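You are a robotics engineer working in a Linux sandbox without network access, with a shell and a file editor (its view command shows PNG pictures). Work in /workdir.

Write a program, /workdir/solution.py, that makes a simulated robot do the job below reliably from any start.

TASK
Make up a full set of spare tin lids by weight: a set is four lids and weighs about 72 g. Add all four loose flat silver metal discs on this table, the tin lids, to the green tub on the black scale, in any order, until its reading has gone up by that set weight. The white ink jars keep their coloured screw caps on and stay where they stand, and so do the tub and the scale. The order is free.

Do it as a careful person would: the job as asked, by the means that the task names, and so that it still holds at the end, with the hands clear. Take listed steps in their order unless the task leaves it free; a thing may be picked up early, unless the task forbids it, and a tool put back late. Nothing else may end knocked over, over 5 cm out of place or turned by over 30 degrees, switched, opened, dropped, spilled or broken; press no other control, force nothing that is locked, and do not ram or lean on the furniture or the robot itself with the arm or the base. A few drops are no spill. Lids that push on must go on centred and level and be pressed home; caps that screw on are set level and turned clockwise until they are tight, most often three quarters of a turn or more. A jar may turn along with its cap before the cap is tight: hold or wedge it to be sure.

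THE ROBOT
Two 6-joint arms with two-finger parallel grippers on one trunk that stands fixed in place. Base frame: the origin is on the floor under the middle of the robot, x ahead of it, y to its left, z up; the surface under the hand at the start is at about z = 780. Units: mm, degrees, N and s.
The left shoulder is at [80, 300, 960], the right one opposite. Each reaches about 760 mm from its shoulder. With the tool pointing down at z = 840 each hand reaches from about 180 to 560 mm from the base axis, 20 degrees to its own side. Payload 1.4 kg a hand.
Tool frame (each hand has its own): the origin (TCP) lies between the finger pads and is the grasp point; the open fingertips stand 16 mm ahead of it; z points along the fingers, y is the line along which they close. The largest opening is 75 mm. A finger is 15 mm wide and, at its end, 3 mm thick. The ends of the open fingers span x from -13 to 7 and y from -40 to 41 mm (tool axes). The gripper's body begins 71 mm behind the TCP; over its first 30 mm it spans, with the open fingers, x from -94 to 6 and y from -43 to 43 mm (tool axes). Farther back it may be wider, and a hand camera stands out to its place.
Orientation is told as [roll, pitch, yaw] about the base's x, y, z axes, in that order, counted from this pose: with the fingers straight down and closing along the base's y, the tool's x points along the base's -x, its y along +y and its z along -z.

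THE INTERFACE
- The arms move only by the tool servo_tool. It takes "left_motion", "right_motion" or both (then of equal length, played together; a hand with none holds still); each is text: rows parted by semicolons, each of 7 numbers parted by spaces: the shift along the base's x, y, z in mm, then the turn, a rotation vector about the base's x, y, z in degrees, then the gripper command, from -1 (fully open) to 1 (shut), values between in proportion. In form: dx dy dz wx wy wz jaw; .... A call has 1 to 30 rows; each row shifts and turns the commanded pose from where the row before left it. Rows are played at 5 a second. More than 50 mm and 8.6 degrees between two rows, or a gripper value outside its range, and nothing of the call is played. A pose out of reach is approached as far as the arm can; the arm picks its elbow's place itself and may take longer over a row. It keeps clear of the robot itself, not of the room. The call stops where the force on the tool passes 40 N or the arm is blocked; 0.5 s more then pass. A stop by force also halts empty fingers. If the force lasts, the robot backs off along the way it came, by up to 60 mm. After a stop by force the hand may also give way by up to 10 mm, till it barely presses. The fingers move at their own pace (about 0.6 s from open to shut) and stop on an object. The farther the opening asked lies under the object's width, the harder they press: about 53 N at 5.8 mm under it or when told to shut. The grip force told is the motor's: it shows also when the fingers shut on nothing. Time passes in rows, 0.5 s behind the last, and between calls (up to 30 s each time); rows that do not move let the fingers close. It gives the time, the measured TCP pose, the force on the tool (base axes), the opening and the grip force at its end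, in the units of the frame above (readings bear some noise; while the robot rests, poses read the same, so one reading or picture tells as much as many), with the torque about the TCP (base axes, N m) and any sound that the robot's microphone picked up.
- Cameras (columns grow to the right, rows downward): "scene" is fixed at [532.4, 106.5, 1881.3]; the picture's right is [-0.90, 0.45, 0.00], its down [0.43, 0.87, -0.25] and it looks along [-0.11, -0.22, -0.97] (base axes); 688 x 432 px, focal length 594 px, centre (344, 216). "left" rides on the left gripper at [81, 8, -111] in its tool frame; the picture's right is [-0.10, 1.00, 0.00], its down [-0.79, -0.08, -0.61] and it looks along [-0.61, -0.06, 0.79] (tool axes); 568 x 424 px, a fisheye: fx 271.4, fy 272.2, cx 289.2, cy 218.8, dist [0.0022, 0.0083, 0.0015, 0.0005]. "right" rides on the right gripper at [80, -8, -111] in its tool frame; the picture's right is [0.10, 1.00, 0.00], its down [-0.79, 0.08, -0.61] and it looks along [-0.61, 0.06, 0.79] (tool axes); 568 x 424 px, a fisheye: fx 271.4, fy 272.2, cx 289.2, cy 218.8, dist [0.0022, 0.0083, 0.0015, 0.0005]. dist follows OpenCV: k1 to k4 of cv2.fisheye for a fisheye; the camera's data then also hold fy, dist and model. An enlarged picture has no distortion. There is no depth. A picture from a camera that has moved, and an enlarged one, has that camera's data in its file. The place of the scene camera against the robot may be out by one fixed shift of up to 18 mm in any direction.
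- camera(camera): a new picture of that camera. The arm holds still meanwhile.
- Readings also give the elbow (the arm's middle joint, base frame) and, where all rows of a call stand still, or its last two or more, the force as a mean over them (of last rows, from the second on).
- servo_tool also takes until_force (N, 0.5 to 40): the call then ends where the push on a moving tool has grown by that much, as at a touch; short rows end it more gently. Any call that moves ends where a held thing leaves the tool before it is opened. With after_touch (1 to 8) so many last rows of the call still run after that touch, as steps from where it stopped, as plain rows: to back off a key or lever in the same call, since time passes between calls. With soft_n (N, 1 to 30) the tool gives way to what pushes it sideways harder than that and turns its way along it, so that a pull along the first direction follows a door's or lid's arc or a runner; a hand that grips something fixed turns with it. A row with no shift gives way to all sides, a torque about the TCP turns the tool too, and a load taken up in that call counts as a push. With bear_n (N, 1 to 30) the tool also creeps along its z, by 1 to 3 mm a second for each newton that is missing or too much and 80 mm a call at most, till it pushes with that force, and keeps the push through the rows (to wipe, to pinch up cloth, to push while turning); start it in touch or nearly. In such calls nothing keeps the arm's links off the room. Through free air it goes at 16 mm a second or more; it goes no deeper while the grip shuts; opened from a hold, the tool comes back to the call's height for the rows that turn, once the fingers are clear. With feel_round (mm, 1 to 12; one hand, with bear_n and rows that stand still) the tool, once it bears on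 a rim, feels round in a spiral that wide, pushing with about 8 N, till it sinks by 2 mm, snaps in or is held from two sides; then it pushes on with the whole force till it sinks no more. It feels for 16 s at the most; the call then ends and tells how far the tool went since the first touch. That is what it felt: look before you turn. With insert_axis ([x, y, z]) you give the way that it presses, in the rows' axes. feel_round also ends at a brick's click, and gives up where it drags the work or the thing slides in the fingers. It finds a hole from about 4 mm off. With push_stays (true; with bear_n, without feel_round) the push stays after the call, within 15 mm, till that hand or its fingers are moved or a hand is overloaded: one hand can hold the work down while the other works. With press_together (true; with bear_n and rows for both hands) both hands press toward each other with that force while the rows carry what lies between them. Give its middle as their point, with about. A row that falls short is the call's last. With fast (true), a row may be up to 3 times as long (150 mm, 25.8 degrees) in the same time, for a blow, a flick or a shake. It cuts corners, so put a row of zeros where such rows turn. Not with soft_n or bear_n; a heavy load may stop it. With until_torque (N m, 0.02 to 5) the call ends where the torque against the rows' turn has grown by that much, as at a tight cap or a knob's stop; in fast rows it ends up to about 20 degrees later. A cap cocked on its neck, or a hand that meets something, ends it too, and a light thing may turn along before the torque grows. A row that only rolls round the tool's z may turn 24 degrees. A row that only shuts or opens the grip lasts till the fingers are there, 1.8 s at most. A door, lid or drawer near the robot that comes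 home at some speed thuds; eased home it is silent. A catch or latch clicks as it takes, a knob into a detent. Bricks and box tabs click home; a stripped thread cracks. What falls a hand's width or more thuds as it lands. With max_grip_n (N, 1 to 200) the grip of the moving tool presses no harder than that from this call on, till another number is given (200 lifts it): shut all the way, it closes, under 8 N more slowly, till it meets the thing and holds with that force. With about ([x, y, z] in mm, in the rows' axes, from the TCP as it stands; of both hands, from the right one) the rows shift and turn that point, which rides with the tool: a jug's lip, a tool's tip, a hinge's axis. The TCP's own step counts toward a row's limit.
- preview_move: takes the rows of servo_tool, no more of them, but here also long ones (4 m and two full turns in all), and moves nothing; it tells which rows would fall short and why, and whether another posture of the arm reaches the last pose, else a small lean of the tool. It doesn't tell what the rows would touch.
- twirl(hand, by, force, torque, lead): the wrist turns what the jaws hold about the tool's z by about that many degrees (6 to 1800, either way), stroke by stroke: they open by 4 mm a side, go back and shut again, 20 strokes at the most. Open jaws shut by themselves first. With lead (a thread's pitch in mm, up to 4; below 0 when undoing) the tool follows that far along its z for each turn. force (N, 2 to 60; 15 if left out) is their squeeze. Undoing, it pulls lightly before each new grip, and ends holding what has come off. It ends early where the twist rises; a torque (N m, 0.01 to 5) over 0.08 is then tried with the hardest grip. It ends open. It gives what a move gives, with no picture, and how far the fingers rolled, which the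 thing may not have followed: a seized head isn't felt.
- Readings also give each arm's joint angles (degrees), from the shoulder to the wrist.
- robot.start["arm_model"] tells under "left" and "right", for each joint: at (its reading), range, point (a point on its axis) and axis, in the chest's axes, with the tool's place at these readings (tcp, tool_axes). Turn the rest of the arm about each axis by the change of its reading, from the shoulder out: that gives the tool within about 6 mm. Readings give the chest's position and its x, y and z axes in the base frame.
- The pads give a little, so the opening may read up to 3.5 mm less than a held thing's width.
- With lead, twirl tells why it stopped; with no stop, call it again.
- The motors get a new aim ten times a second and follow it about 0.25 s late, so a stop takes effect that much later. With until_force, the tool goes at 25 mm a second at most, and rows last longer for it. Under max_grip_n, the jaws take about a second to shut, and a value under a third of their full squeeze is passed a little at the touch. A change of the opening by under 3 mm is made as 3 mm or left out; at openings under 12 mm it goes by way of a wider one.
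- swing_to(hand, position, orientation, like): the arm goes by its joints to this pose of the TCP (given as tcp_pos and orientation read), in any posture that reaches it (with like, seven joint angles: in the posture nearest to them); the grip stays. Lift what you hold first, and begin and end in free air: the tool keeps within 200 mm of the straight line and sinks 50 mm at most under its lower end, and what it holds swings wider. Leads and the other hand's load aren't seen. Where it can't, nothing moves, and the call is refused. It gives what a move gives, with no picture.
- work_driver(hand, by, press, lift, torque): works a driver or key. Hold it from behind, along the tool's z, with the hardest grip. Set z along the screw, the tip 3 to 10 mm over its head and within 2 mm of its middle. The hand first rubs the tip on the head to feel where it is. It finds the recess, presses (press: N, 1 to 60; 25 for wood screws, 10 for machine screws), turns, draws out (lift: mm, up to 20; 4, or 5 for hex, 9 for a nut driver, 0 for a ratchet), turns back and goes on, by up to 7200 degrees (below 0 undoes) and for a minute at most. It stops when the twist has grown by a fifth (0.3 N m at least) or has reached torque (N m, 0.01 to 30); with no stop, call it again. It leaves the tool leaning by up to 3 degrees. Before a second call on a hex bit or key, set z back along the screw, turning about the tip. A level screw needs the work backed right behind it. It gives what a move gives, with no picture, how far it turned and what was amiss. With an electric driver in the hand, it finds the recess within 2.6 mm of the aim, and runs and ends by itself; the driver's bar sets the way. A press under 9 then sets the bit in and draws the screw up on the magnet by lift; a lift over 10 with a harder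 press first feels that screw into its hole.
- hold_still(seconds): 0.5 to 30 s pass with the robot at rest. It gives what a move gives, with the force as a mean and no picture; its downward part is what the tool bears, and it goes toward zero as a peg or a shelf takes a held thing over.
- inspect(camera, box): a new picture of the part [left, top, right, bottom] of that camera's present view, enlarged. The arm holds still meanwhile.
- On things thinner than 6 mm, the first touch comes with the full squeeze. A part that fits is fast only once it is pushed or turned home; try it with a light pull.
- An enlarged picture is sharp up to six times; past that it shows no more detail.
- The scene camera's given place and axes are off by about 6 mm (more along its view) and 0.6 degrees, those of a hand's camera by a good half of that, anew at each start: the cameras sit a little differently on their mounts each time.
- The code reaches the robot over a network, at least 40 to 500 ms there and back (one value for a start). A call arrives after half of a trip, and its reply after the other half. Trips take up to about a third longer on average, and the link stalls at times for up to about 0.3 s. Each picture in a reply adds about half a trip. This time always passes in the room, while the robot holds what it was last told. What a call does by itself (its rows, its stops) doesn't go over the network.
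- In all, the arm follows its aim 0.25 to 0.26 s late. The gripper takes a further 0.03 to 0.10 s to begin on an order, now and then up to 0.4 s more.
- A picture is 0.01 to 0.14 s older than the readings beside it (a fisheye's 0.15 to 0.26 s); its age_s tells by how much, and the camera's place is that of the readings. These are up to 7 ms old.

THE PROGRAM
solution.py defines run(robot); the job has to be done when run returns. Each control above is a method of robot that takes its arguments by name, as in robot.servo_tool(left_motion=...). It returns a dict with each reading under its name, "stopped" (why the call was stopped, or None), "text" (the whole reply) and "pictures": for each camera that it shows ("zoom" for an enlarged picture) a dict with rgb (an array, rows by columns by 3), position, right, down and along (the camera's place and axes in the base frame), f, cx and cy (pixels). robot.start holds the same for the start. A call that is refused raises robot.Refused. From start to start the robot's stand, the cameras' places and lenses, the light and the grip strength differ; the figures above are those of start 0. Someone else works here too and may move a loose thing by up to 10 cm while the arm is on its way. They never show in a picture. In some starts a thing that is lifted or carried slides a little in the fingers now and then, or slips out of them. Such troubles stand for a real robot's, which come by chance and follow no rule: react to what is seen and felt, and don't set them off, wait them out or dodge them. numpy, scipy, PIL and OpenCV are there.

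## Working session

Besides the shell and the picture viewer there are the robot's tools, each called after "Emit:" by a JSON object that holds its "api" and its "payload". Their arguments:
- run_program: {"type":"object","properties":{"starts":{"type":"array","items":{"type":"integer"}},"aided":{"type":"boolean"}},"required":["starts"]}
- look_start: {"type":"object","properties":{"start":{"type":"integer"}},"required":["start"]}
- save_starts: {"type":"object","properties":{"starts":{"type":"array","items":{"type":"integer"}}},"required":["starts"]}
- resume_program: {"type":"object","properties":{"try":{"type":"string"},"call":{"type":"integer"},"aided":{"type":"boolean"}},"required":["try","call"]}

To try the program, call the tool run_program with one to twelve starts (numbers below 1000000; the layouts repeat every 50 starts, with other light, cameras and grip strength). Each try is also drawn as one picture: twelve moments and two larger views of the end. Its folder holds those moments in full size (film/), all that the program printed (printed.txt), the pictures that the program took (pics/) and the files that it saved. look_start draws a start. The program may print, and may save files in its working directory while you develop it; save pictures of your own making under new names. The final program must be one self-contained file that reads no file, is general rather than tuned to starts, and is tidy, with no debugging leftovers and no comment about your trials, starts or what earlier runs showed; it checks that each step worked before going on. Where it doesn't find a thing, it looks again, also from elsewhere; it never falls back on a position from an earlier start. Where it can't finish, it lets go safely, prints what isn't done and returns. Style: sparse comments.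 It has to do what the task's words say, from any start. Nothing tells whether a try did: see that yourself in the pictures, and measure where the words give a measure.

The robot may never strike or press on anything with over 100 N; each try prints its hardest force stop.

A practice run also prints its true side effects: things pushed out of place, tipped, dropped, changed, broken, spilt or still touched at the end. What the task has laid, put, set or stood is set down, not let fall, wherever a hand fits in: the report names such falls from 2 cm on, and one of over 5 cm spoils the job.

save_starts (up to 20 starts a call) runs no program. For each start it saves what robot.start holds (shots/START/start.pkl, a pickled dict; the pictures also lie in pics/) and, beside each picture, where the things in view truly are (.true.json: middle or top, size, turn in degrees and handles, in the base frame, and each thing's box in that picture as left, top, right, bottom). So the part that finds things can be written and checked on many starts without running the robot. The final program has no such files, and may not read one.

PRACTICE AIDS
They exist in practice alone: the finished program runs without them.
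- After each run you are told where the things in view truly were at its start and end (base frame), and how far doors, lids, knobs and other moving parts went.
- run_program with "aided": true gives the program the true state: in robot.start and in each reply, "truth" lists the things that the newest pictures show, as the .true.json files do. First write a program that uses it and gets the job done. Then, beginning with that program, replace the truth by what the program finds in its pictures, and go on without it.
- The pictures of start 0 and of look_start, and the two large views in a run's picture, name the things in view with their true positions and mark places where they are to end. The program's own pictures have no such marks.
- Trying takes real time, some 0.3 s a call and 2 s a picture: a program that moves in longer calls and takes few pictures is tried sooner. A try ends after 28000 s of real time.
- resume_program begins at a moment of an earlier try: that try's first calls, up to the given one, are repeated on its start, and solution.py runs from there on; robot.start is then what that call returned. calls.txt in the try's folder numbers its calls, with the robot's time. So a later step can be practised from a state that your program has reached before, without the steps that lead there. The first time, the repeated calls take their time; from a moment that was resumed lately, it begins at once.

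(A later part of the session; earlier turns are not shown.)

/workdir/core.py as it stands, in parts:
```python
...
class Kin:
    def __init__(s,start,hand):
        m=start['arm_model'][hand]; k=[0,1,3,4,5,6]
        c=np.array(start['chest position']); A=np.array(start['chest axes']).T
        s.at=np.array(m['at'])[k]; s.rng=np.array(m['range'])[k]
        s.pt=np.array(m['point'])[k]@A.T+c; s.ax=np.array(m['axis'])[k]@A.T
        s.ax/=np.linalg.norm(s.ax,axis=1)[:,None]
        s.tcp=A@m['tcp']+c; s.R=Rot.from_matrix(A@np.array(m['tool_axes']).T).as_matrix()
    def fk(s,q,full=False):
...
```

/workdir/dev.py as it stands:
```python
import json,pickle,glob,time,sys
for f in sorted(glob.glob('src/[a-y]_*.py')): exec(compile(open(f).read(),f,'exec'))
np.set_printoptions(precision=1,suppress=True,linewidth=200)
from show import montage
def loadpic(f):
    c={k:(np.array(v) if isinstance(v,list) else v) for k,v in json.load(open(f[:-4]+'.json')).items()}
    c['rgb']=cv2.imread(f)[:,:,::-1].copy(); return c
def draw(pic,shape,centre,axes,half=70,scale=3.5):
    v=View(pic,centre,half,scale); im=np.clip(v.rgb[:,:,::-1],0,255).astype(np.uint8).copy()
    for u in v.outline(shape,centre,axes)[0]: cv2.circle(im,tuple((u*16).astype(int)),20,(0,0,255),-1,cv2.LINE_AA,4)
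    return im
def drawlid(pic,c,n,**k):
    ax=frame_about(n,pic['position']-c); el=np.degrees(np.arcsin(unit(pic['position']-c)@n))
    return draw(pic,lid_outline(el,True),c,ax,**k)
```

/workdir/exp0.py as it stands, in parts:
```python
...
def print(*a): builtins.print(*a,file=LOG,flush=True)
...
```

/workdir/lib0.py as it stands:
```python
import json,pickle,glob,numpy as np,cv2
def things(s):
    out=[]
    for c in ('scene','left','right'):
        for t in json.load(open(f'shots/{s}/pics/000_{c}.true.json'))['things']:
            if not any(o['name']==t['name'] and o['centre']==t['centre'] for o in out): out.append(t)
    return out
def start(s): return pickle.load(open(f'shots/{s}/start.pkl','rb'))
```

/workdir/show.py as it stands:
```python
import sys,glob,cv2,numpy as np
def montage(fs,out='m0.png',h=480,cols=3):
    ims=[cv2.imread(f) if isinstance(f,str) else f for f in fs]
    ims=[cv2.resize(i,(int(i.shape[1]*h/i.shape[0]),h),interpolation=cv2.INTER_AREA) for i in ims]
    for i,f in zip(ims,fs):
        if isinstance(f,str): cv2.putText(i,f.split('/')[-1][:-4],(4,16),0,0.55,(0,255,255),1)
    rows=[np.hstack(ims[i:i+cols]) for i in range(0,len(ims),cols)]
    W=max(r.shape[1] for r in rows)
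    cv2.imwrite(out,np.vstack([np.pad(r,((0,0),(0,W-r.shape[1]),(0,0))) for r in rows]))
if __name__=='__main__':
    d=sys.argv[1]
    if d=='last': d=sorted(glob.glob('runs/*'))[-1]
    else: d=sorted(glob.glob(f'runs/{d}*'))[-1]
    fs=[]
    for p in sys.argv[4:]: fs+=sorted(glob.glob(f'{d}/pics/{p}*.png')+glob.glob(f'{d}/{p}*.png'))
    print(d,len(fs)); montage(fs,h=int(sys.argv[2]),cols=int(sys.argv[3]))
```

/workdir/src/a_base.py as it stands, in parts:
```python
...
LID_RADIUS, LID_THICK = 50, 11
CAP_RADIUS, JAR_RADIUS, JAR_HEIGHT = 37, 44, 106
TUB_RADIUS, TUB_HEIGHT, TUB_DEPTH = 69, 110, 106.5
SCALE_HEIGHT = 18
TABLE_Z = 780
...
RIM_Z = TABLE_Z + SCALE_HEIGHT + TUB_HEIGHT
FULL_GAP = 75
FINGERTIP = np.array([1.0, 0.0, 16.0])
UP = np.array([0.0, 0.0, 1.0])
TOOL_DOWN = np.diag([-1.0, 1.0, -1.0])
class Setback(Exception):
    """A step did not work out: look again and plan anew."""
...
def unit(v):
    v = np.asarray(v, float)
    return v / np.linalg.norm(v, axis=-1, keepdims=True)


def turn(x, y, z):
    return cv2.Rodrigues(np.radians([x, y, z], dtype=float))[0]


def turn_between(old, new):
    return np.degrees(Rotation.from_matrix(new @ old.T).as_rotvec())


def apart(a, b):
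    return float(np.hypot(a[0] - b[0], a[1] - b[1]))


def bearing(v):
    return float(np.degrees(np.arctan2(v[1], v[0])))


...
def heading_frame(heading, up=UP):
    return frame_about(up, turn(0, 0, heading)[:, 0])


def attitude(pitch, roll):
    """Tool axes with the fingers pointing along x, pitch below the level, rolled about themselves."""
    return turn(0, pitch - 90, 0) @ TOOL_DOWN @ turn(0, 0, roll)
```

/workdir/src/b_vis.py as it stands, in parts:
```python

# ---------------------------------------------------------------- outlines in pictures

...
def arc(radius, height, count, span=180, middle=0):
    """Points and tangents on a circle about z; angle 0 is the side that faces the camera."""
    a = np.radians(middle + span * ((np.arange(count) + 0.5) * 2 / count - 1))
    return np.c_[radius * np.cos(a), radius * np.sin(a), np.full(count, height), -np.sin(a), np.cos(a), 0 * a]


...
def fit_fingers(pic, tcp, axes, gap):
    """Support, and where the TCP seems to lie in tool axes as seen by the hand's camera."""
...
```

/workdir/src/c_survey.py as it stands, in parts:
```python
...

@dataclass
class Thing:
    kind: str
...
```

```bash
cd /workdir && cat > src/e_arm.py <<'EOF'


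# ---------------------------------------------------------------- the arms

def hand_points(gap):
    """Points on the fingers, the gripper's body and its camera, in tool axes."""
    points = []
    for z in (16, *range(10, -61, -7)):
        back = np.interp(z, [-52, -45, -35, 16], [-94, -70, -52, -4])
        thick = np.interp(z, [-52, -40, -24, -9, 16], [31, 21, 13, 7, 2.7])
        points += [(x, side * (gap / 2 + thick), z) for x in np.linspace(back, 7, 4) for side in (-1, 1)]
    ring = arc(1, 0, 10)[:, :2]
    points += [(x, y, z) for x in np.linspace(-94, 7, 6) for y in np.linspace(-43, 43, 5) for z in (-62, -85)]
    points += [(-44 + 32 * c, 32 * s, z) for c, s in ring for z in range(-100, -220, -25)]
    points += [(x, y, -118) for x in range(-10, 80, 15) for y in (-10, 10)]
    points += [(84 + 20 * c, y, -114 + 20 * s) for c, s in ring for y in (-26, 0, 26)]
    return np.array(points, float)


def lid_points(middle):
    """Points on the rim of a held lid, in tool axes."""
    ring = arc(LID_RADIUS, 0, 36)[:, [0, 2, 1]]
    return np.vstack([middle + ring + [0, side * LID_THICK / 2, 0] for side in (-1, 1)])


def placed(points, tcp, axes):
    return tcp[..., None, :] + points @ np.swapaxes(axes, -1, -2)


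class Chain:
    """The joints of one arm, worked out for many poses at a time."""

    def __init__(self, start, side):
        model = {name: np.array(value) for name, value in start['arm_model'][side].items()}
        chest, chest_axes = np.array(start['chest position']), np.array(start['chest axes'])
        self.moving = np.ptp(model['range'], axis=1) > 0
        self.at = model['at'][self.moving]
        self.low, self.high = model['range'][self.moving].T
        self.points = chest + model['point'][self.moving] @ chest_axes
        self.lines = unit(model['axis'][self.moving] @ chest_axes)
        self.tcp = chest + model['tcp'] @ chest_axes
        self.axes = Rotation.from_matrix((model['tool_axes'] @ chest_axes).T).as_matrix()

    def forward(self, joints):
        """TCPs, tool axes, and how both change with each joint."""
        rotation, shift = np.eye(3)[None].repeat(len(joints), 0), 0
        points, lines = [], []
        for point, line, angles in zip(self.points, self.lines, np.radians(joints - self.at).T):
            points.append(rotation @ point + shift)
            lines.append(rotation @ line)
            rotation = rotation @ Rotation.from_rotvec(np.outer(angles, line)).as_matrix()
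            shift = points[-1] - rotation @ point
        tcps = rotation @ self.tcp + shift
        slopes = [np.c_[np.cross(line, tcps - point), 200 * line] for point, line in zip(points, lines)]
        return tcps, rotation @ self.axes, np.stack(slopes, 2)

    def solve(self, tcps, axes):
        """Joint angles, and the degrees left to the nearest limit (below 0: out of reach)."""
        joints = self.at[None].repeat(len(tcps), 0)
        for _ in range(30):
            at, now, slopes = self.forward(joints)
            miss = np.c_[tcps - at, 200 * Rotation.from_matrix(axes @ now.swapaxes(1, 2)).as_rotvec()]
            back = slopes.swapaxes(1, 2)
            step = np.degrees(np.linalg.solve(back @ slopes + 30 * np.eye(6), back @ miss[..., None]))[..., 0]
            step /= np.maximum(1, np.abs(step).max(1, keepdims=True) / 25)
            joints = np.clip(joints + step, self.low, self.high)
        spare = np.minimum(joints - self.low, self.high - joints)
        spare[:, 2] = np.minimum(spare[:, 2], 0.5 * (joints[:, 2] - 10))
        miss = np.linalg.norm(miss, axis=1)
        return joints, np.where(miss < 1, spare.min(1), -miss)


class Arm:
    def __init__(self, robot, side):
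        self.robot, self.side = robot, side
        self.chain = Chain(robot.start, side)
        self.base = self.chain.points[0]
        self.jaw = -1
        self.camera_error = np.zeros(3)
        self.held = None
        self.note(robot.start)

    def note(self, reply):
        self.tcp = np.array(reply[f'{self.side}_tcp_pos'])
        self.axes = Rotation.from_euler('xyz', reply[f'{self.side}_orientation'], degrees=True).as_matrix() @ TOOL_DOWN
        self.joints = np.array(reply[f'{self.side}_joint angles'])[self.chain.moving]
        self.gap = reply[f'{self.side}_finger_gap']

    def play(self, rows, **options):
        for first in range(0, len(rows), 30):
            text = ';'.join(' '.join(f'{v:.3f}' for v in (*row, self.jaw)) for row in rows[first:first + 30])
            reply = self.robot.servo_tool(**{f'{self.side}_motion': text}, **options)
            self.note(reply)
            if reply['stopped']:
                raise Setback(f'the {self.side} arm was stopped: {reply["stopped"]}')

    def follow(self, poses, step=35):
        rows, tcp, axes = [], self.tcp, self.axes
        for next_tcp, next_axes in poses:
            row = np.r_[next_tcp - tcp, turn_between(axes, next_axes)]
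            count = int(max(np.linalg.norm(row[:3]) / step, np.linalg.norm(row[3:]) / 7)) + 1
            rows += [row / count] * count
            tcp, axes = next_tcp, next_axes
        self.play(rows)

    def shift(self, by, step=35):
        self.follow([(self.tcp + by, self.axes)], step)

    def settle(self, tcp, axes, within, step=15, tries=4):
        """Goes to a pose, then makes up what the soft joints have left of the way."""
        self.follow([(tcp, axes)], step)
        for _ in range(tries):
            if np.linalg.norm(tcp - self.tcp) > within:
                self.shift(0.85 * (tcp - self.tcp), step)
        if np.linalg.norm(tcp - self.tcp) > within + 5:
            raise Setback(f'the {self.side} hand did not get to its place')

    def lowest(self, tcps, axes):
        points = hand_points(FULL_GAP if self.held is None else LID_THICK)
        if self.held is not None:
            points = np.vstack([points, lid_points(self.held)])
        return placed(points, tcps, axes)[..., 2].min(-1)

    def travel(self, tcp, axes):
        """Goes by even turns of the joints, with the hand and its load above all that stands on the table."""
        joints, spare = self.chain.solve(tcp[None], axes[None])
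        if spare[0] < 0:
            raise Setback(f'a place is out of the {self.side} arm\'s reach')
        rise = TRAVEL_Z - self.lowest(self.tcp, self.axes)
        if rise > 8:
            self.shift((rise + 8) * UP)
        count = int(np.abs(joints[0] - self.joints).max() / 4.5) + 2
        tcps, turns, _ = self.chain.forward(np.linspace(self.joints, joints[0], count)[1:])
        tcps[:, 2] += np.maximum(0, TRAVEL_Z - self.lowest(tcps, turns))
        self.follow(zip(tcps, turns), 45)
        if np.linalg.norm(tcps[-1] - self.tcp) > 35:
            raise Setback(f'the {self.side} hand did not get to its place')

    def set_gap(self, gap):
        """The jaws follow with the next move."""
        self.jaw = 1 - 2 * gap / FULL_GAP

    def work_jaws(self, gap, force=200):
        self.set_gap(gap)
        self.play(np.zeros((2, 6)), max_grip_n=force)

    def has_lid(self):
        return self.jaw == 1 and LID_THICK - 4.5 < self.gap < LID_THICK + 3

    def back_off(self):
        if self.lowest(self.tcp, self.axes) < RIM_Z:
            self.shift(-35 * self.axes[:, 2], 10)

    def park(self, lift=0):
        outward = turn(0, 0, 50 * np.sign(self.base[1]))
        tcp = np.r_[(self.base + 310 * outward[:, 0])[:2], TRAVEL_Z + 90 + lift]
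        self.travel(tcp, outward @ attitude(70, 0))

    def look(self):
        reply = self.robot.camera(camera=self.side)
        self.note(reply)
        pic = reply['pictures'][self.side]
        return dict(pic, position=pic['position'] - self.axes @ self.camera_error)

    def calibrate(self):
        """Finds the fingertips in the hand's own picture, and so how its camera sits."""
        fits = []
        for lift in (0, 40, 80):
            self.park(lift)
            fits.append(fit_fingers(self.look(), self.tcp, self.axes, self.gap))
            if fits[-1][0] > 0.6:
                break
        support, error = max(fits, key=lambda f: f[0])
        if support > 0.4:
            self.camera_error = error
EOF
cat > src/f_plan.py <<'EOF'


# ---------------------------------------------------------------- grips and ways into the tub

@dataclass
class Grip:
    heading: float
    pitch: float
    roll: float

    def pose(self, top, normal, gap=GRIP_GAP):
        """The lower fingertip goes under the lid's overhang, up to the cap."""
        frame = heading_frame(self.heading, normal)
        axes = frame @ attitude(self.pitch, self.roll)
        lower_tip = top - (CAP_RADIUS + 1.5) * frame[:, 0] - (LID_THICK + 8) * normal
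        return lower_tip + gap / 2 * upper_side(axes) - axes @ FINGERTIP, axes


@dataclass
class Slant:
    heading: float
    pitch: float
    roll: float
    skew: float
    foot: float

    def pose(self, rim, normal, held, depth):
        """The held lid leans toward the hand, its lower edge so deep in the tub and beyond its middle."""
        frame = heading_frame(self.heading, normal)
        straight = frame @ attitude(self.pitch, self.roll)
        axes = straight @ turn(0, -self.skew, 0)
        foot = rim + self.foot * frame[:, 0] - depth * normal
        middle = foot - LID_RADIUS * straight[:, 2] + LID_THICK / 2 * upper_side(straight)
        return middle - axes @ held, axes

    def slope(self, normal):
        return heading_frame(self.heading, normal) @ attitude(self.pitch, self.roll)[:, 2]

    def way_out(self, normal):
        """The shift that takes the lid 1 mm higher on its way out of the tub."""
        way = 0.6 * normal - self.slope(normal)
        return way / (way @ normal)


def upper_side(axes):
    return axes[:, 1] * np.sign(axes[2, 1])


def room_among(things, points):
    room = points[..., 2].min(-1) - TABLE_Z
    for thing in things:
        beside = np.linalg.norm(points[..., :2] - thing.top[:2], axis=-1) - thing.radius
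        above = points[..., 2] - thing.top[2]
        distance = np.where(np.minimum(beside, above) > 0, np.hypot(beside, above), np.maximum(beside, above))
        room = np.minimum(room, distance.min(-1))
    return room


def room_in_tub(rim, points):
    d = points - rim
    z = np.minimum(d[..., 2], 0)
    wall = np.interp(z, [-TUB_DEPTH, 0], [TUB_FLOOR_RADIUS, TUB_RADIUS - 2])
    return np.hypot(np.linalg.norm(d[..., :2], axis=-1) - wall, d[..., 2] - z).min(-1) - 1


def stack_poses(poses):
    return tuple(np.array(part) for part in zip(*poses))


def plan_grip(arm, lid, things, rolls, shun=()):
    """The grip on a lid that leaves the hand and the joints most room, with its merit."""
    radial = bearing(lid.top - arm.base)
    grips = [Grip(radial + swing, pitch, roll)
             for swing in range(-75, 76, 5) for pitch in (22, 26) for roll in rolls]
    tcps, axes = stack_poses(g.pose(lid.top, UP) for g in grips)
    before = tcps - STAND_OFF * axes[..., 2]
    others = [t for t in things if t is not lid]
    room = np.min([room_among(others, placed(hand_points(GRIP_GAP), p, axes)) for p in (tcps, before)], 0)
    spare = np.min([arm.chain.solve(p, axes)[1] for p in (tcps, before, before + LOOK_HEIGHT * UP)], 0)
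    merit = np.minimum(room, 25) + np.minimum(spare, 18) - 5 * np.maximum(0, 8 - room) - 5 * np.maximum(0, 6 - spare)
    merit -= [0.08 * abs(g.heading - radial) + 0.8 * (g.pitch - 22)
              + 12 * sum(s.roll == g.roll and abs(s.heading - g.heading) < 12 for s in shun) for g in grips]
    merit[(room < 0) | (spare < 2)] = -np.inf
    return merit.max(), grips[merit.argmax()]


def plan_slant(arm, rim, roll, held, depth):
    """The flattest way to lower a held lid that leaves room to the tub's wall, with its merit."""
    radial = bearing(rim - arm.base)
    slants = [Slant(radial + swing, pitch, roll, skew, foot) for swing in (-12, 0, 12)
              for pitch in range(46, 73, 3) for skew in (0, 5, 10, 15) for foot in (30, 34, 38)]
    tcps, axes = stack_poses(s.pose(rim, UP, held, depth) for s in slants)
    out = np.array([s.way_out(UP) for s in slants])
    points = np.vstack([hand_points(RELEASE_GAP), lid_points(held)])
    room = np.min([room_in_tub(rim, placed(points, tcps + rise * out, axes)) for rise in (0, 30, 60)], 0)
    spare = np.min([arm.chain.solve(tcps + rise * out, axes)[1] for rise in (0, depth + TRAVEL_Z - RIM_Z)], 0)
    merit = 3 * np.minimum(room, 8) + np.minimum(spare, 20)
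    merit -= [0.25 * (s.pitch - 46) + 0.4 * (38 - s.foot) + 0.05 * (s.skew + abs(s.heading - radial)) for s in slants]
    merit[(room < 1) | (spare < 3)] = -np.inf
    return merit.max(), slants[merit.argmax()]
EOF
python3 - <<'EOF'
import re
p='/workdir/src/a_base.py'; s=open(p).read()
s=s.replace("TUB_RADIUS, TUB_HEIGHT, TUB_DEPTH = 69, 110, 106.5","TUB_RADIUS, TUB_FLOOR_RADIUS, TUB_HEIGHT, TUB_DEPTH = 69, 58, 110, 106.5")
s=s.replace("FULL_GAP = 75\n","TRAVEL_Z = RIM_Z + 28\nFULL_GAP, GRIP_GAP, RELEASE_GAP = 75, 28, 17\nSTAND_OFF, LOOK_HEIGHT = 28, 85\nUSUAL_HOLD = np.array([1.0, 0.0, 56.0])\n")
open(p,'w').write(s)
p='/workdir/src/c_survey.py'; s=open(p).read()
s=s.replace("@dataclass\nclass Thing","@dataclass(eq=False)\nclass Thing")
open(p,'w').write(s)
EOF
cat > t9.py <<'EOF'
from dev import *
import lib0
class R: pass
for s in (0,1,2,3,4,35):
    r=R(); r.start=lib0.start(s); T=lib0.things(s)
    tub=np.array([t for t in T if t['name']=='green tub'][0]['centre']); tub[2]=908
    th=[Thing('lid',tub+[a,b,-11],50) for a,b in ((-128,-200),(22,-200),(-128,200),(22,150))]+[Thing('tub',tub,69),Thing('pot',tub+[47,385,-33],44)]
    print(s,tub)
    for side in ('right','left'):
        a=Arm(r,side)
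        for l in th[:4]:
            t0=time.time(); m,g=plan_grip(a,l,th,(90,-90)); 
            p,A=g.pose(l.top,UP)
            print('  ',side,l.top,round(m,1),round(g.heading),g.pitch,g.roll,'room',room_among([t for t in th if t is not l],placed(hand_points(28),p,A)).round(),a.chain.solve(p[None],A[None])[0][0],round(time.time()-t0,2))
        for lv in range(4):
          for roll in (90,-90):
            t0=time.time(); d=106.5-11*lv; m,g=plan_slant(a,tub,roll,USUAL_HOLD,d); p,A=g.pose(tub,UP,USUAL_HOLD,d)
            if roll==90 or lv==0: print('    lv',lv,round(m,1),round(g.heading-bearing(tub-a.base)),g.pitch,g.roll,g.skew,g.foot,room_in_tub(tub,placed(hand_points(17),p,A)).round(1),room_in_tub(tub,placed(lid_points(USUAL_HOLD),p,A)).round(1),a.chain.solve(p[None],A[None])[0][0],round(time.time()-t0,2))
EOF
python3 t9.py
```

```text
0 [ 618. -100.  908.]
   right [ 490. -300.  897.] 41.8 -15 22 -90 room 95.0 [ 21.3  13.6 152.8 -49.8 123.3 -74.6] 0.07
   right [ 640. -300.  897.] 32.1 55 22 90 room 22.0 [-20.9  62.   55.8  31.2  25.9  33.8] 0.07
   right [490. 100. 897.] 43.0 43 22 90 room 84.0 [ 36.3  32.1 122.7 -42.7  83.8  87.5] 0.07
   right [640.  50. 897.] 26.7 11 22 90 room 10.0 [ 34.4  45.2  97.  -28.5 111.5  99.2] 0.07
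    lv 0 32.1 0 61 90 10 30 6.5 7.3 [19.1 45.2 66.5 39.2 99.7 89.4] 0.12
    lv 0 32.1 0 61 -90 10 30 6.5 7.3 [ 20.4  45.2  66.5  39.1  80.3 -89.4] 0.12
    lv 1 37.6 0 58 90 5 30 8.8 8.9 [16.7 41.4 72.9 33.5 93.4 87.4] 0.12
    lv 2 41.3 0 52 90 5 38 9.5 7.7 [16.6 36.7 83.  22.1 93.1 87.5] 0.13
    lv 3 43.2 0 49 90 0 38 10.3 9.3 [14.1 34.6 87.1 17.4 86.3 85.7] 0.12
   left [ 490. -300.  897.] 43.0 -54 22 90 room 69.0 [ 59.2  57.9  72.6 -18.4  94.5 -88.2] 0.07
   left [ 640. -300.  897.] -inf -121 22 90 room -22.0 [ 27.5  87.9   2.   88.   56.5 118. ] 0.07
   left [490. 100. 897.] 43.0 -25 22 90 room 95.0 [ 34.4  16.4 150.9 -55.1  98.7 -86.5] 0.07
   left [640.  50. 897.] 31.2 -48 26 -90 room 18.0 [  8.6  46.4  89.  -13.   55.   70. ] 0.07
    lv 0 15.9 -12 52 90 0 38 1.1 5.8 [ 37.5  64.   39.1  39.3  83.8 -98. ] 0.13
    lv 0 15.9 12 52 -90 0 38 1.1 5.8 [33.8 64.1 39.1 39.3 96.2 98. ] 0.13
    lv 1 18.9 0 49 90 10 30 1.1 10.6 [ 36.2  56.2  53.5  29.2  80.4 -89.5] 0.13
    lv 2 30.8 0 52 90 10 34 7.7 9.7 [ 36.2  64.4  32.6  44.8  80.4 -89.5] 0.13
    lv 3 41.9 0 46 90 5 38 7.4 10.1 [ 38.4  54.5  54.7  26.7  86.9 -88. ] 0.12
1 [ 568. -100.  908.]
   right [ 440. -300.  897.] 41.0 -25 22 -90 room 95.0 [ 30.4   9.4 154.3 -38.3 139.7 -61.5] 0.07
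   right [ 590. -300.  897.] 36.0 60 22 90 room 34.0 [-22.9  58.   61.9  43.1  23.1  18.4] 0.07
   right [440. 100. 897.] 43.0 46 22 90 room 76.0 [ 39.2  27.2 132.  -47.   83.2  87.2] 0.07
   right [590.  50. 897.] 23.5 8 22 90 room 11.0 [ 39.4  39.  108.5 -32.3 118.4 102.6] 0.07
    lv 0 32.1 0 61 90 10 30 6.5 7.3 [20.8 34.  85.4 31.5 99.7 89.4] 0.13
    lv 0 32.1 0 61 -90 10 30 6.5 7.3 [ 22.2  34.   85.3  31.5  80.4 -89.4] 0.13
    lv 1 37.6 0 58 90 5 30 8.8 8.9 [18.2 30.8 90.3 26.7 93.2 87.2] 0.12
    lv 2 41.3 0 52 90 5 38 9.5 7.7 [18.  26.9 98.6 16.3 92.9 87.3] 0.13
    lv 3 43.2 0 49 90 0 38 10.3 9.3 [ 15.2  25.1 102.   12.1  85.9  85.3] 0.12
   left [ 440. -300.  897.] 43.0 -58 22 90 room 58.0 [ 62.7  52.1  84.1 -24.1  94.7 -88.1] 0.07
   left [ 590. -300.  897.] -10.5 -24 22 -90 room 4.0 [ 52.8  80.9  25.5   8.5 117.  101.9] 0.07
   left [440. 100. 897.] 41.8 -43 22 -90 room 95.0 [  6.4  13.6 152.9 -49.9  56.7  74.6] 0.07
   left [590.  50. 897.] 39.0 -75 22 -90 room 26.0 [ 4.7 56.7 67.7 16.2 29.  43.3] 0.07
    lv 0 21.9 0 52 90 0 38 1.1 5.8 [ 43.1  52.4  61.2  28.5  93.  -86.1] 0.12
    lv 0 21.9 0 52 -90 0 38 1.1 5.8 [33.3 52.4 61.2 28.5 87.  86.1] 0.12
    lv 1 33.0 0 55 90 10 38 6.8 5.9 [ 38.8  54.8  51.1  39.   80.4 -89.5] 0.12
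    lv 2 41.3 0 52 90 5 38 9.5 7.7 [ 41.   50.4  59.4  32.1  86.7 -87.8] 0.13
    lv 3 43.2 0 49 90 0 38 10.3 9.3 [ 43.2  47.4  65.3  26.4  93.3 -86.2] 0.13
2 [568.   0. 908.]
   right [ 440. -200.  897.] 41.0 -10 22 -90 room 95.0 [ 43.6  11.5 151.9 -39.  138.5 -62.8] 0.07
   right [ 590. -200.  897.] 39.0 61 22 90 room 36.0 [-11.8  47.4  84.7  11.2  27.8  40.1] 0.07
   right [440. 200. 897.] 43.0 53 22 90 room 62.0 [ 46.7  38.2 111.2 -37.3  84.4  87.7] 0.07
   right [590. 150. 897.] 19.8 10 22 90 room 11.0 [ 47.4  50.3  86.1 -19.5 124.  105.8] 0.07
    lv 0 32.1 0 61 90 10 30 6.5 7.3 [29.9 44.6 67.7 38.6 99.7 89.4] 0.12
    lv 0 32.1 0 61 -90 10 30 6.5 7.3 [ 31.2  44.5  67.7  38.6  80.3 -89.4] 0.12
    lv 1 37.6 0 58 90 5 30 8.8 8.9 [27.5 40.8 74.  33.  93.4 87.4] 0.12
    lv 2 41.3 0 52 90 5 38 9.5 7.7 [27.4 36.2 84.  21.7 93.1 87.5] 0.12
    lv 3 43.2 0 49 90 0 38 10.3 9.3 [24.9 34.1 88.  17.1 86.3 85.7] 0.12
   left [ 440. -200.  897.] 43.0 -53 22 90 room 74.0 [ 58.8  38.2 111.2 -37.3  95.6 -87.7] 0.07
   left [ 590. -200.  897.] -2.8 -23 22 -90 room 4.0 [ 46.3  54.9  78.  -19.2 111.2  99. ] 0.07
   left [440. 200. 897.] 41.0 -40 22 -90 room 95.0 [-14.1  11.5 151.9 -39.   41.5  62.8] 0.07
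   left [590. 150. 897.] 32.1 -71 26 -90 room 22.0 [-5.6 55.3 65.3 33.7 29.1 28.8] 0.07
    lv 0 32.1 0 61 90 10 30 6.5 7.3 [ 31.2  44.6  67.6  38.7  80.3 -89.4] 0.12
    lv 0 32.1 0 61 -90 10 30 6.5 7.3 [29.9 44.6 67.6 38.7 99.7 89.4] 0.12
    lv 1 37.6 0 58 90 5 30 8.8 8.9 [ 33.6  40.8  74.   33.   86.6 -87.4] 0.12
    lv 2 41.3 0 52 90 5 38 9.5 7.7 [ 33.7  36.2  83.9  21.7  86.9 -87.5] 0.12
    lv 3 43.2 0 49 90 0 38 10.3 9.3 [ 36.2  34.1  87.9  17.1  93.7 -85.7] 0.12
3 [618. -50. 908.]
   right [ 490. -250.  897.] 41.8 -8 22 -90 room 95.0 [ 27.7  14.1 152.2 -49.7 123.1 -74.8] 0.07
   right [ 640. -250.  897.] 36.2 55 22 90 room 22.0 [-15.8  55.8  69.3  15.6  28.9  43.1] 0.07
   right [490. 150. 897.] 43.0 46 22 90 room 76.0 [ 40.2  37.3 112.8 -38.1  84.3  87.7] 0.07
   right [640. 100. 897.] 24.1 10 22 90 room 11.0 [ 39.7  50.9  85.6 -21.4 117.7 102.2] 0.07
    lv 0 28.7 0 58 90 10 38 4.6 4.1 [23.5 48.6 62.6 36.7 99.7 89.4] 0.12
    lv 0 28.7 0 58 -90 10 38 4.6 4.1 [ 24.8  48.6  62.6  36.7  80.3 -89.4] 0.12
    lv 1 37.6 0 58 90 5 30 8.8 8.9 [21.2 46.3 64.4 37.1 93.5 87.5] 0.12
    lv 2 41.3 0 52 90 5 38 9.5 7.7 [21.1 41.1 75.8 25.  93.1 87.6] 0.12
    lv 3 43.2 0 49 90 0 38 10.3 9.3 [18.7 38.8 80.3 20.1 86.5 85.9] 0.12
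   left [ 490. -250.  897.] 43.0 -52 22 90 room 77.0 [ 57.2  49.8  88.6 -26.3  94.8 -88.1] 0.07
   left [ 640. -250.  897.] -6.1 -23 22 -90 room 4.0 [ 46.1  76.3  35.1   2.2 110.9  98.9] 0.07
   left [490. 150. 897.] 42.2 -29 22 -90 room 95.0 [  2.5  15.9 150.5 -52.1  65.3  79.3] 0.06
   left [640. 100. 897.] 30.8 -49 26 -90 room 18.0 [ 2.6 45.9 89.1 -9.7 49.4 65.3] 0.07
    lv 0 21.9 0 52 90 0 38 1.1 5.8 [ 36.9  56.1  54.3  31.7  93.  -86.2] 0.12
    lv 0 21.9 0 52 -90 0 38 1.1 5.8 [27.3 56.1 54.4 31.6 87.  86.2] 0.12
    lv 1 28.3 0 55 90 10 38 6.8 5.9 [ 32.7  59.6  42.   43.3  80.3 -89.5] 0.12
    lv 2 41.3 0 52 90 5 38 9.5 7.7 [ 34.8  54.3  52.2  35.3  86.7 -87.8] 0.12
    lv 3 43.2 0 49 90 0 38 10.3 9.3 [ 37.   50.9  59.1  29.2  93.2 -86.3] 0.12
4 [568. -50. 908.]
   right [ 440. -250.  897.] 41.0 -18 22 -90 room 95.0 [ 37.5  10.  153.7 -38.5 139.4 -61.9] 0.07
   right [ 590. -250.  897.] 38.6 60 22 90 room 35.0 [-17.5  51.4  75.7  25.5  25.   29.8] 0.07
   right [440. 150. 897.] 43.0 50 22 90 room 69.0 [ 43.2  32.4 122.2 -42.5  83.8  87.5] 0.07
   right [590. 100. 897.] 20.3 12 22 90 room 8.0 [ 42.6  43.6  99.6 -28.1 118.1 102.5] 0.07
    lv 0 32.1 0 61 90 10 30 6.5 7.3 [25.5 38.6 77.8 34.4 99.7 89.4] 0.12
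    lv 0 32.1 0 61 -90 10 30 6.5 7.3 [ 26.9  38.6  77.8  34.4  80.3 -89.4] 0.11
    lv 1 37.6 0 58 90 5 30 8.8 8.9 [23.  35.2 83.3 29.3 93.3 87.3] 0.12
    lv 2 41.3 0 52 90 5 38 9.5 7.7 [22.9 31.1 92.2 18.6 92.9 87.4] 0.12
    lv 3 43.2 0 49 90 0 38 10.3 9.3 [20.2 29.1 95.8 14.2 86.1 85.5] 0.12
   left [ 440. -250.  897.] 43.0 -55 22 90 room 66.0 [ 60.9  44.6  98.7 -31.3  95.1 -87.9] 0.07
   left [ 590. -250.  897.] 13.8 -26 22 -90 room 6.0 [ 48.8  63.2  61.5 -11.  111.   98.9] 0.07
   left [440. 150. 897.] 41.4 -42 22 -90 room 95.0 [ -4.   12.  153.3 -45.4  48.6  69.1] 0.07
   left [590. 100. 897.] 38.6 -76 22 -90 room 27.0 [-0.8 58.6 62.2 29.  25.7 32.7] 0.07
    lv 0 28.7 0 58 90 10 38 4.6 4.1 [ 35.2  50.2  59.7  38.   80.3 -89.4] 0.12
    lv 0 28.7 0 58 -90 10 38 4.6 4.1 [33.9 50.2 59.7 37.9 99.7 89.4] 0.12
    lv 1 37.6 0 58 90 5 30 8.8 8.9 [ 37.5  47.9  61.6  38.3  86.5 -87.5] 0.12
    lv 2 41.3 0 52 90 5 38 9.5 7.7 [ 37.5  42.4  73.5  26.   86.8 -87.6] 0.12
    lv 3 43.2 0 49 90 0 38 10.3 9.3 [ 39.9  40.   78.1  21.   93.5 -86. ] 0.12
35 [ 518. -100.  908.]
   right [ 390. -300.  897.] 40.6 -30 22 -90 room 95.0 [ 38.3   3.5 156.5 -22.5 149.5 -46.7] 0.07
   right [ 540. -300.  897.] 38.2 60 22 90 room 34.0 [-25.3  48.5  79.5  40.6  22.5  12.4] 0.07
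   right [390. 100. 897.] 43.0 50 22 90 room 67.0 [ 42.4  22.7 140.2 -50.7  82.5  86.9] 0.07
   right [540.  50. 897.] 22.4 11 22 90 room 10.0 [ 42.6  32.8 120.2 -37.6 119.  102.9] 0.07
    lv 0 32.1 0 61 90 10 30 6.5 7.3 [ 22.8  24.4 100.2  26.3  99.6  89.3] 0.12
    lv 0 32.1 0 61 -90 10 30 6.5 7.3 [ 24.4  24.3 100.2  26.3  80.4 -89.3] 0.12
    lv 1 37.6 0 58 90 5 30 8.8 8.9 [ 19.8  21.4 104.4  22.1  93.   86.8] 0.12
    lv 2 41.3 0 52 90 5 38 9.5 7.7 [ 19.7  17.8 111.7  12.3  92.6  86.9] 0.12
    lv 3 43.2 0 49 90 0 38 10.3 9.3 [ 16.5  16.  114.6   8.6  85.4  84.7] 0.12
   left [ 390. -300.  897.] 43.0 -61 22 90 room 47.0 [ 66.5  47.4  93.3 -28.6  94.9 -88. ] 0.07
   left [ 540. -300.  897.] 7.5 -26 22 -90 room 6.0 [ 55.8  65.8  55.9  -6.8 117.2 102. ] 0.07
   left [390. 100. 897.] 41.0 -56 22 -90 room 95.0 [  1.5  10.4 153.2 -38.7  40.9  62.2] 0.07
   left [540.  50. 897.] 39.0 -77 22 -90 room 31.0 [ 5.1 47.8 84.1 11.3 27.9 40.3] 0.07
    lv 0 29.1 0 61 90 10 30 6.5 7.3 [ 41.7  49.7  58.6  42.6  80.3 -89.4] 0.12
    lv 0 29.0 0 61 -90 10 30 6.5 7.3 [40.5 49.8 58.5 42.7 99.7 89.4] 0.12
    lv 1 37.6 0 58 90 5 30 8.8 8.9 [ 44.   45.5  66.   36.4  86.5 -87.5] 0.12
    lv 2 41.3 0 52 90 5 38 9.5 7.7 [ 44.1  40.3  77.1  24.5  86.9 -87.6] 0.12
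    lv 3 43.2 0 49 90 0 38 10.3 9.3 [ 46.5  38.   81.5  19.6  93.6 -85.9] 0.13
```

```bash
cd /workdir && python3 - <<'EOF'
p='/workdir/src/f_plan.py'; s=open(p).read()
old=s[s.index("def room_among"):s.index("def stack_poses")]
new='''def off_corner(beside, above):
    """The least distance of some points from an upright wall with a level top; below 0 inside."""
    return np.where(np.minimum(beside, above) > 0, np.hypot(beside, above), np.maximum(beside, above)).min(-1)


def room_among(things, points):
    room = points[..., 2].min(-1) - TABLE_Z
    for thing in things:
        d = points - thing.top
        room = np.minimum(room, off_corner(np.hypot(d[..., 0], d[..., 1]) - thing.radius, d[..., 2]))
    return room


def room_in_tub(rim, points):
    d = points - rim
    wall = np.interp(d[..., 2], [-TUB_DEPTH, 0], [TUB_FLOOR_RADIUS, TUB_RADIUS - 3])
    return off_corner(wall - np.hypot(d[..., 0], d[..., 1]), d[..., 2])


'''
s=s.replace(old,new)
s=s.replace("np.minimum(room, 25)","np.minimum(room, 22)").replace("0.08 * abs(g.heading - radial)","0.2 * abs(g.heading - radial)")
s=s.replace("    merit[(room < 0) | (spare < 2)] = -np.inf\n    return merit.max(), grips","    merit[(room < 0) | (spare < 2)] = -np.inf\n    return merit.max() - 0.03 * max(0, apart(lid.top, arm.base) - 500), grips")
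open(p,'w').write(s)
EOF
python3 t9.py | head -60
python3 - <<'EOF'
import os; os.chdir('/workdir')
from dev import *
tub=np.array([568,-100,908.])
th=[Thing('pot',np.array([440,-300,886.]),44),Thing('tub',tub,69)]
for hd in range(-60,70,10):
    print(hd,[room_among(th,placed(hand_points(28),*Grip(hd,22,r).pose(np.array([590,-300,897.]),UP))).round() for r in (90,-90)])
EOF
```

```text
0 [ 618. -100.  908.]
   right [ 490. -300.  897.] 37.0 -15 22 -90 room 95.0 [ 21.3  13.6 152.8 -49.8 123.3 -74.6] 0.07
   right [ 640. -300.  897.] 24.8 30 26 90 room 18.0 [-17.6  40.   99.8 -13.9  48.4  64.4] 0.07
   right [490. 100. 897.] 37.4 43 22 90 room 84.0 [ 36.3  32.1 122.7 -42.7  83.8  87.5] 0.07
   right [640.  50. 897.] 18.9 11 22 90 room 10.0 [ 34.4  45.2  97.  -28.5 111.5  99.2] 0.07
    lv 0 33.9 0 61 90 10 30 7.1 7.9 [19.1 45.2 66.5 39.2 99.7 89.4] 0.12
    lv 0 33.9 0 61 -90 10 30 7.1 7.9 [ 20.4  45.2  66.5  39.1  80.3 -89.4] 0.13
    lv 1 38.4 0 58 90 10 34 11.5 7.8 [19.  42.  71.6 34.3 99.6 89.4] 0.12
    lv 2 42.2 0 52 90 5 38 9.8 8.2 [16.6 36.7 83.  22.1 93.1 87.5] 0.12
    lv 3 43.8 0 46 90 5 38 8.4 10.5 [16.4 31.7 94.2  9.9 92.7 87.6] 0.12
   left [ 490. -300.  897.] 32.9 -54 22 90 room 69.0 [ 59.2  57.9  72.6 -18.4  94.5 -88.2] 0.07
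   left [ 640. -300.  897.] -inf -121 22 90 room -22.0 [ 27.5  87.9   2.   88.   56.5 118. ] 0.07
   left [490. 100. 897.] 40.0 -25 22 90 room 95.0 [ 34.4  16.4 150.9 -55.1  98.7 -86.5] 0.07
   left [640.  50. 897.] 24.3 -48 26 -90 room 18.0 [  8.6  46.4  89.  -13.   55.   70. ] 0.07
    lv 0 -inf -12 46 90 0 30 -21.1 10.5 [ 36.9  52.9  65.7  17.9  82.6 -97.8] 0.11
    lv 0 -inf -12 46 -90 0 30 -21.1 10.5 [27.7 60.4 51.1 26.2 76.3 75.3] 0.12
    lv 1 12.0 0 52 90 10 38 1.1 7.3 [ 36.2  66.4  31.4  44.2  80.4 -89.5] 0.12
    lv 2 31.7 0 52 90 10 34 8.1 10.1 [ 36.2  64.4  32.6  44.8  80.4 -89.5] 0.12
    lv 3 43.8 0 46 90 5 38 8.4 10.5 [ 38.4  54.5  54.7  26.7  86.9 -88. ] 0.12
1 [ 568. -100.  908.]
   right [ 440. -300.  897.] 35.0 -25 22 -90 room 95.0 [ 30.4   9.4 154.3 -38.3 139.7 -61.5] 0.07
   right [ 590. -300.  897.] 28.1 55 22 90 room 22.0 [-23.   50.9  76.5  25.3  24.9  29.5] 0.07
   right [440. 100. 897.] 38.4 46 22 90 room 76.0 [ 39.2  27.2 132.  -47.   83.2  87.2] 0.07
   right [590.  50. 897.] 16.5 8 22 90 room 11.0 [ 39.4  39.  108.5 -32.3 118.4 102.6] 0.07
    lv 0 33.9 0 61 90 10 30 7.1 7.9 [20.8 34.  85.4 31.5 99.7 89.4] 0.12
    lv 0 33.9 0 61 -90 10 30 7.1 7.9 [ 22.2  34.   85.3  31.5  80.4 -89.4] 0.13
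    lv 1 38.4 0 58 90 10 34 11.5 7.8 [20.8 31.3 89.2 27.3 99.6 89.4] 0.13
    lv 2 42.2 0 52 90 5 38 9.8 8.2 [18.  26.9 98.6 16.3 92.9 87.3] 0.12
    lv 3 43.8 0 46 90 5 38 8.4 10.5 [ 17.8  22.5 108.2   5.1  92.5  87.4] 0.12
   left [ 440. -300.  897.] 33.7 -58 22 90 room 58.0 [ 62.7  52.1  84.1 -24.1  94.7 -88.1] 0.07
   left [ 590. -300.  897.] -22.5 -24 22 -90 room 4.0 [ 52.8  80.9  25.5   8.5 117.  101.9] 0.07
   left [440. 100. 897.] 37.0 -43 22 -90 room 95.0 [  6.4  13.6 152.9 -49.9  56.7  74.6] 0.07
   left [590.  50. 897.] 27.4 -75 22 -90 room 26.0 [ 4.7 56.7 67.7 16.2 29.  43.3] 0.07
    lv 0 17.3 0 58 90 10 38 4.7 4.8 [ 38.8  61.2  39.1  47.5  80.3 -89.5] 0.12
    lv 0 17.3 0 58 -90 10 38 4.7 4.8 [37.6 61.2 39.2 47.5 99.7 89.5] 0.12
    lv 1 34.8 0 55 90 10 38 7.3 6.5 [ 38.8  54.8  51.1  39.   80.4 -89.5] 0.12
    lv 2 42.2 0 52 90 5 38 9.8 8.2 [ 41.   50.4  59.4  32.1  86.7 -87.8] 0.13
    lv 3 43.8 0 46 90 5 38 8.4 10.5 [ 41.1  43.5  74.5  17.9  87.  -87.9] 0.12
2 [568.   0. 908.]
   right [ 440. -200.  897.] 35.0 -10 22 -90 room 95.0 [ 43.6  11.5 151.9 -39.  138.5 -62.8] 0.07
   right [ 590. -200.  897.] 29.8 56 22 90 room 24.0 [-11.5  43.3  94.   -1.1  31.3  48.3] 0.07
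   right [440. 200. 897.] 36.2 53 22 90 room 62.0 [ 46.7  38.2 111.2 -37.3  84.4  87.7] 0.07
   right [590. 150. 897.] 12.6 45 26 -90 room 7.0 [ 43.5  48.   87.8 -19.8  88.4 -90.8] 0.07
    lv 0 33.9 0 61 90 10 30 7.1 7.9 [29.9 44.6 67.7 38.6 99.7 89.4] 0.12
    lv 0 33.9 0 61 -90 10 30 7.1 7.9 [ 31.2  44.5  67.7  38.6  80.3 -89.4] 0.12
    lv 1 38.4 0 58 90 10 34 11.5 7.8 [29.9 41.4 72.7 33.8 99.6 89.4] 0.13
    lv 2 42.2 0 52 90 5 38 9.8 8.2 [27.4 36.2 84.  21.7 93.1 87.5] 0.12
    lv 3 43.8 0 46 90 5 38 8.4 10.5 [27.2 31.2 95.   9.6 92.7 87.6] 0.12
   left [ 440. -200.  897.] 36.2 -53 22 90 room 74.0 [ 58.8  38.2 111.2 -37.3  95.6 -87.7] 0.07
   left [ 590. -200.  897.] -12.1 -23 22 -90 room 4.0 [ 46.3  54.9  78.  -19.2 111.2  99. ] 0.07
   left [440. 200. 897.] 35.0 -40 22 -90 room 95.0 [-14.1  11.5 151.9 -39.   41.5  62.8] 0.07
   left [590. 150. 897.] 24.7 -51 26 -90 room 18.0 [ -3.9  38.  102.2 -10.   42.8  58.2] 0.07
    lv 0 33.9 0 61 90 10 30 7.1 7.9 [ 31.2  44.6  67.6  38.7  80.3 -89.4] 0.12
    lv 0 33.9 0 61 -90 10 30 7.1 7.9 [29.9 44.6 67.6 38.7 99.7 89.4] 0.12
    lv 1 38.4 0 58 90 10 34 11.5 7.8 [ 31.2  41.4  72.6  33.8  80.4 -89.4] 0.13
    lv 2 42.2 0 52 90 5 38 9.8 8.2 [ 33.7  36.2  83.9  21.7  86.9 -87.5] 0.12
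    lv 3 43.8 0 46 90 5 38 8.4 10.5 [ 33.9  31.2  95.    9.6  87.3 -87.6] 0.12
3 [618. -50. 908.]
   right [ 490. -250.  897.] 37.0 -8 22 -90 room 95.0 [ 27.7  14.1 152.2 -49.7 123.1 -74.8] 0.07
   right [ 640. -250.  897.] 27.5 55 22 90 room 22.0 [-15.8  55.8  69.3  15.6  28.9  43.1] 0.07
-60 [np.float64(0.0), np.float64(-19.0)]
-50 [np.float64(-11.0), np.float64(-20.0)]
-40 [np.float64(-11.0), np.float64(-19.0)]
-30 [np.float64(-11.0), np.float64(-2.0)]
-20 [np.float64(-11.0), np.float64(3.0)]
-10 [np.float64(-10.0), np.float64(-8.0)]
0 [np.float64(-8.0), np.float64(-8.0)]
10 [np.float64(-8.0), np.float64(-10.0)]
20 [np.float64(3.0), np.float64(-11.0)]
30 [np.float64(22.0), np.float64(-11.0)]
40 [np.float64(22.0), np.float64(-11.0)]
50 [np.float64(26.0), np.float64(-11.0)]
60 [np.float64(44.0), np.float64(8.0)]Exception ignored on flushing sys.stdout:
BrokenPipeError: [Errno 32] Broken pipe
```

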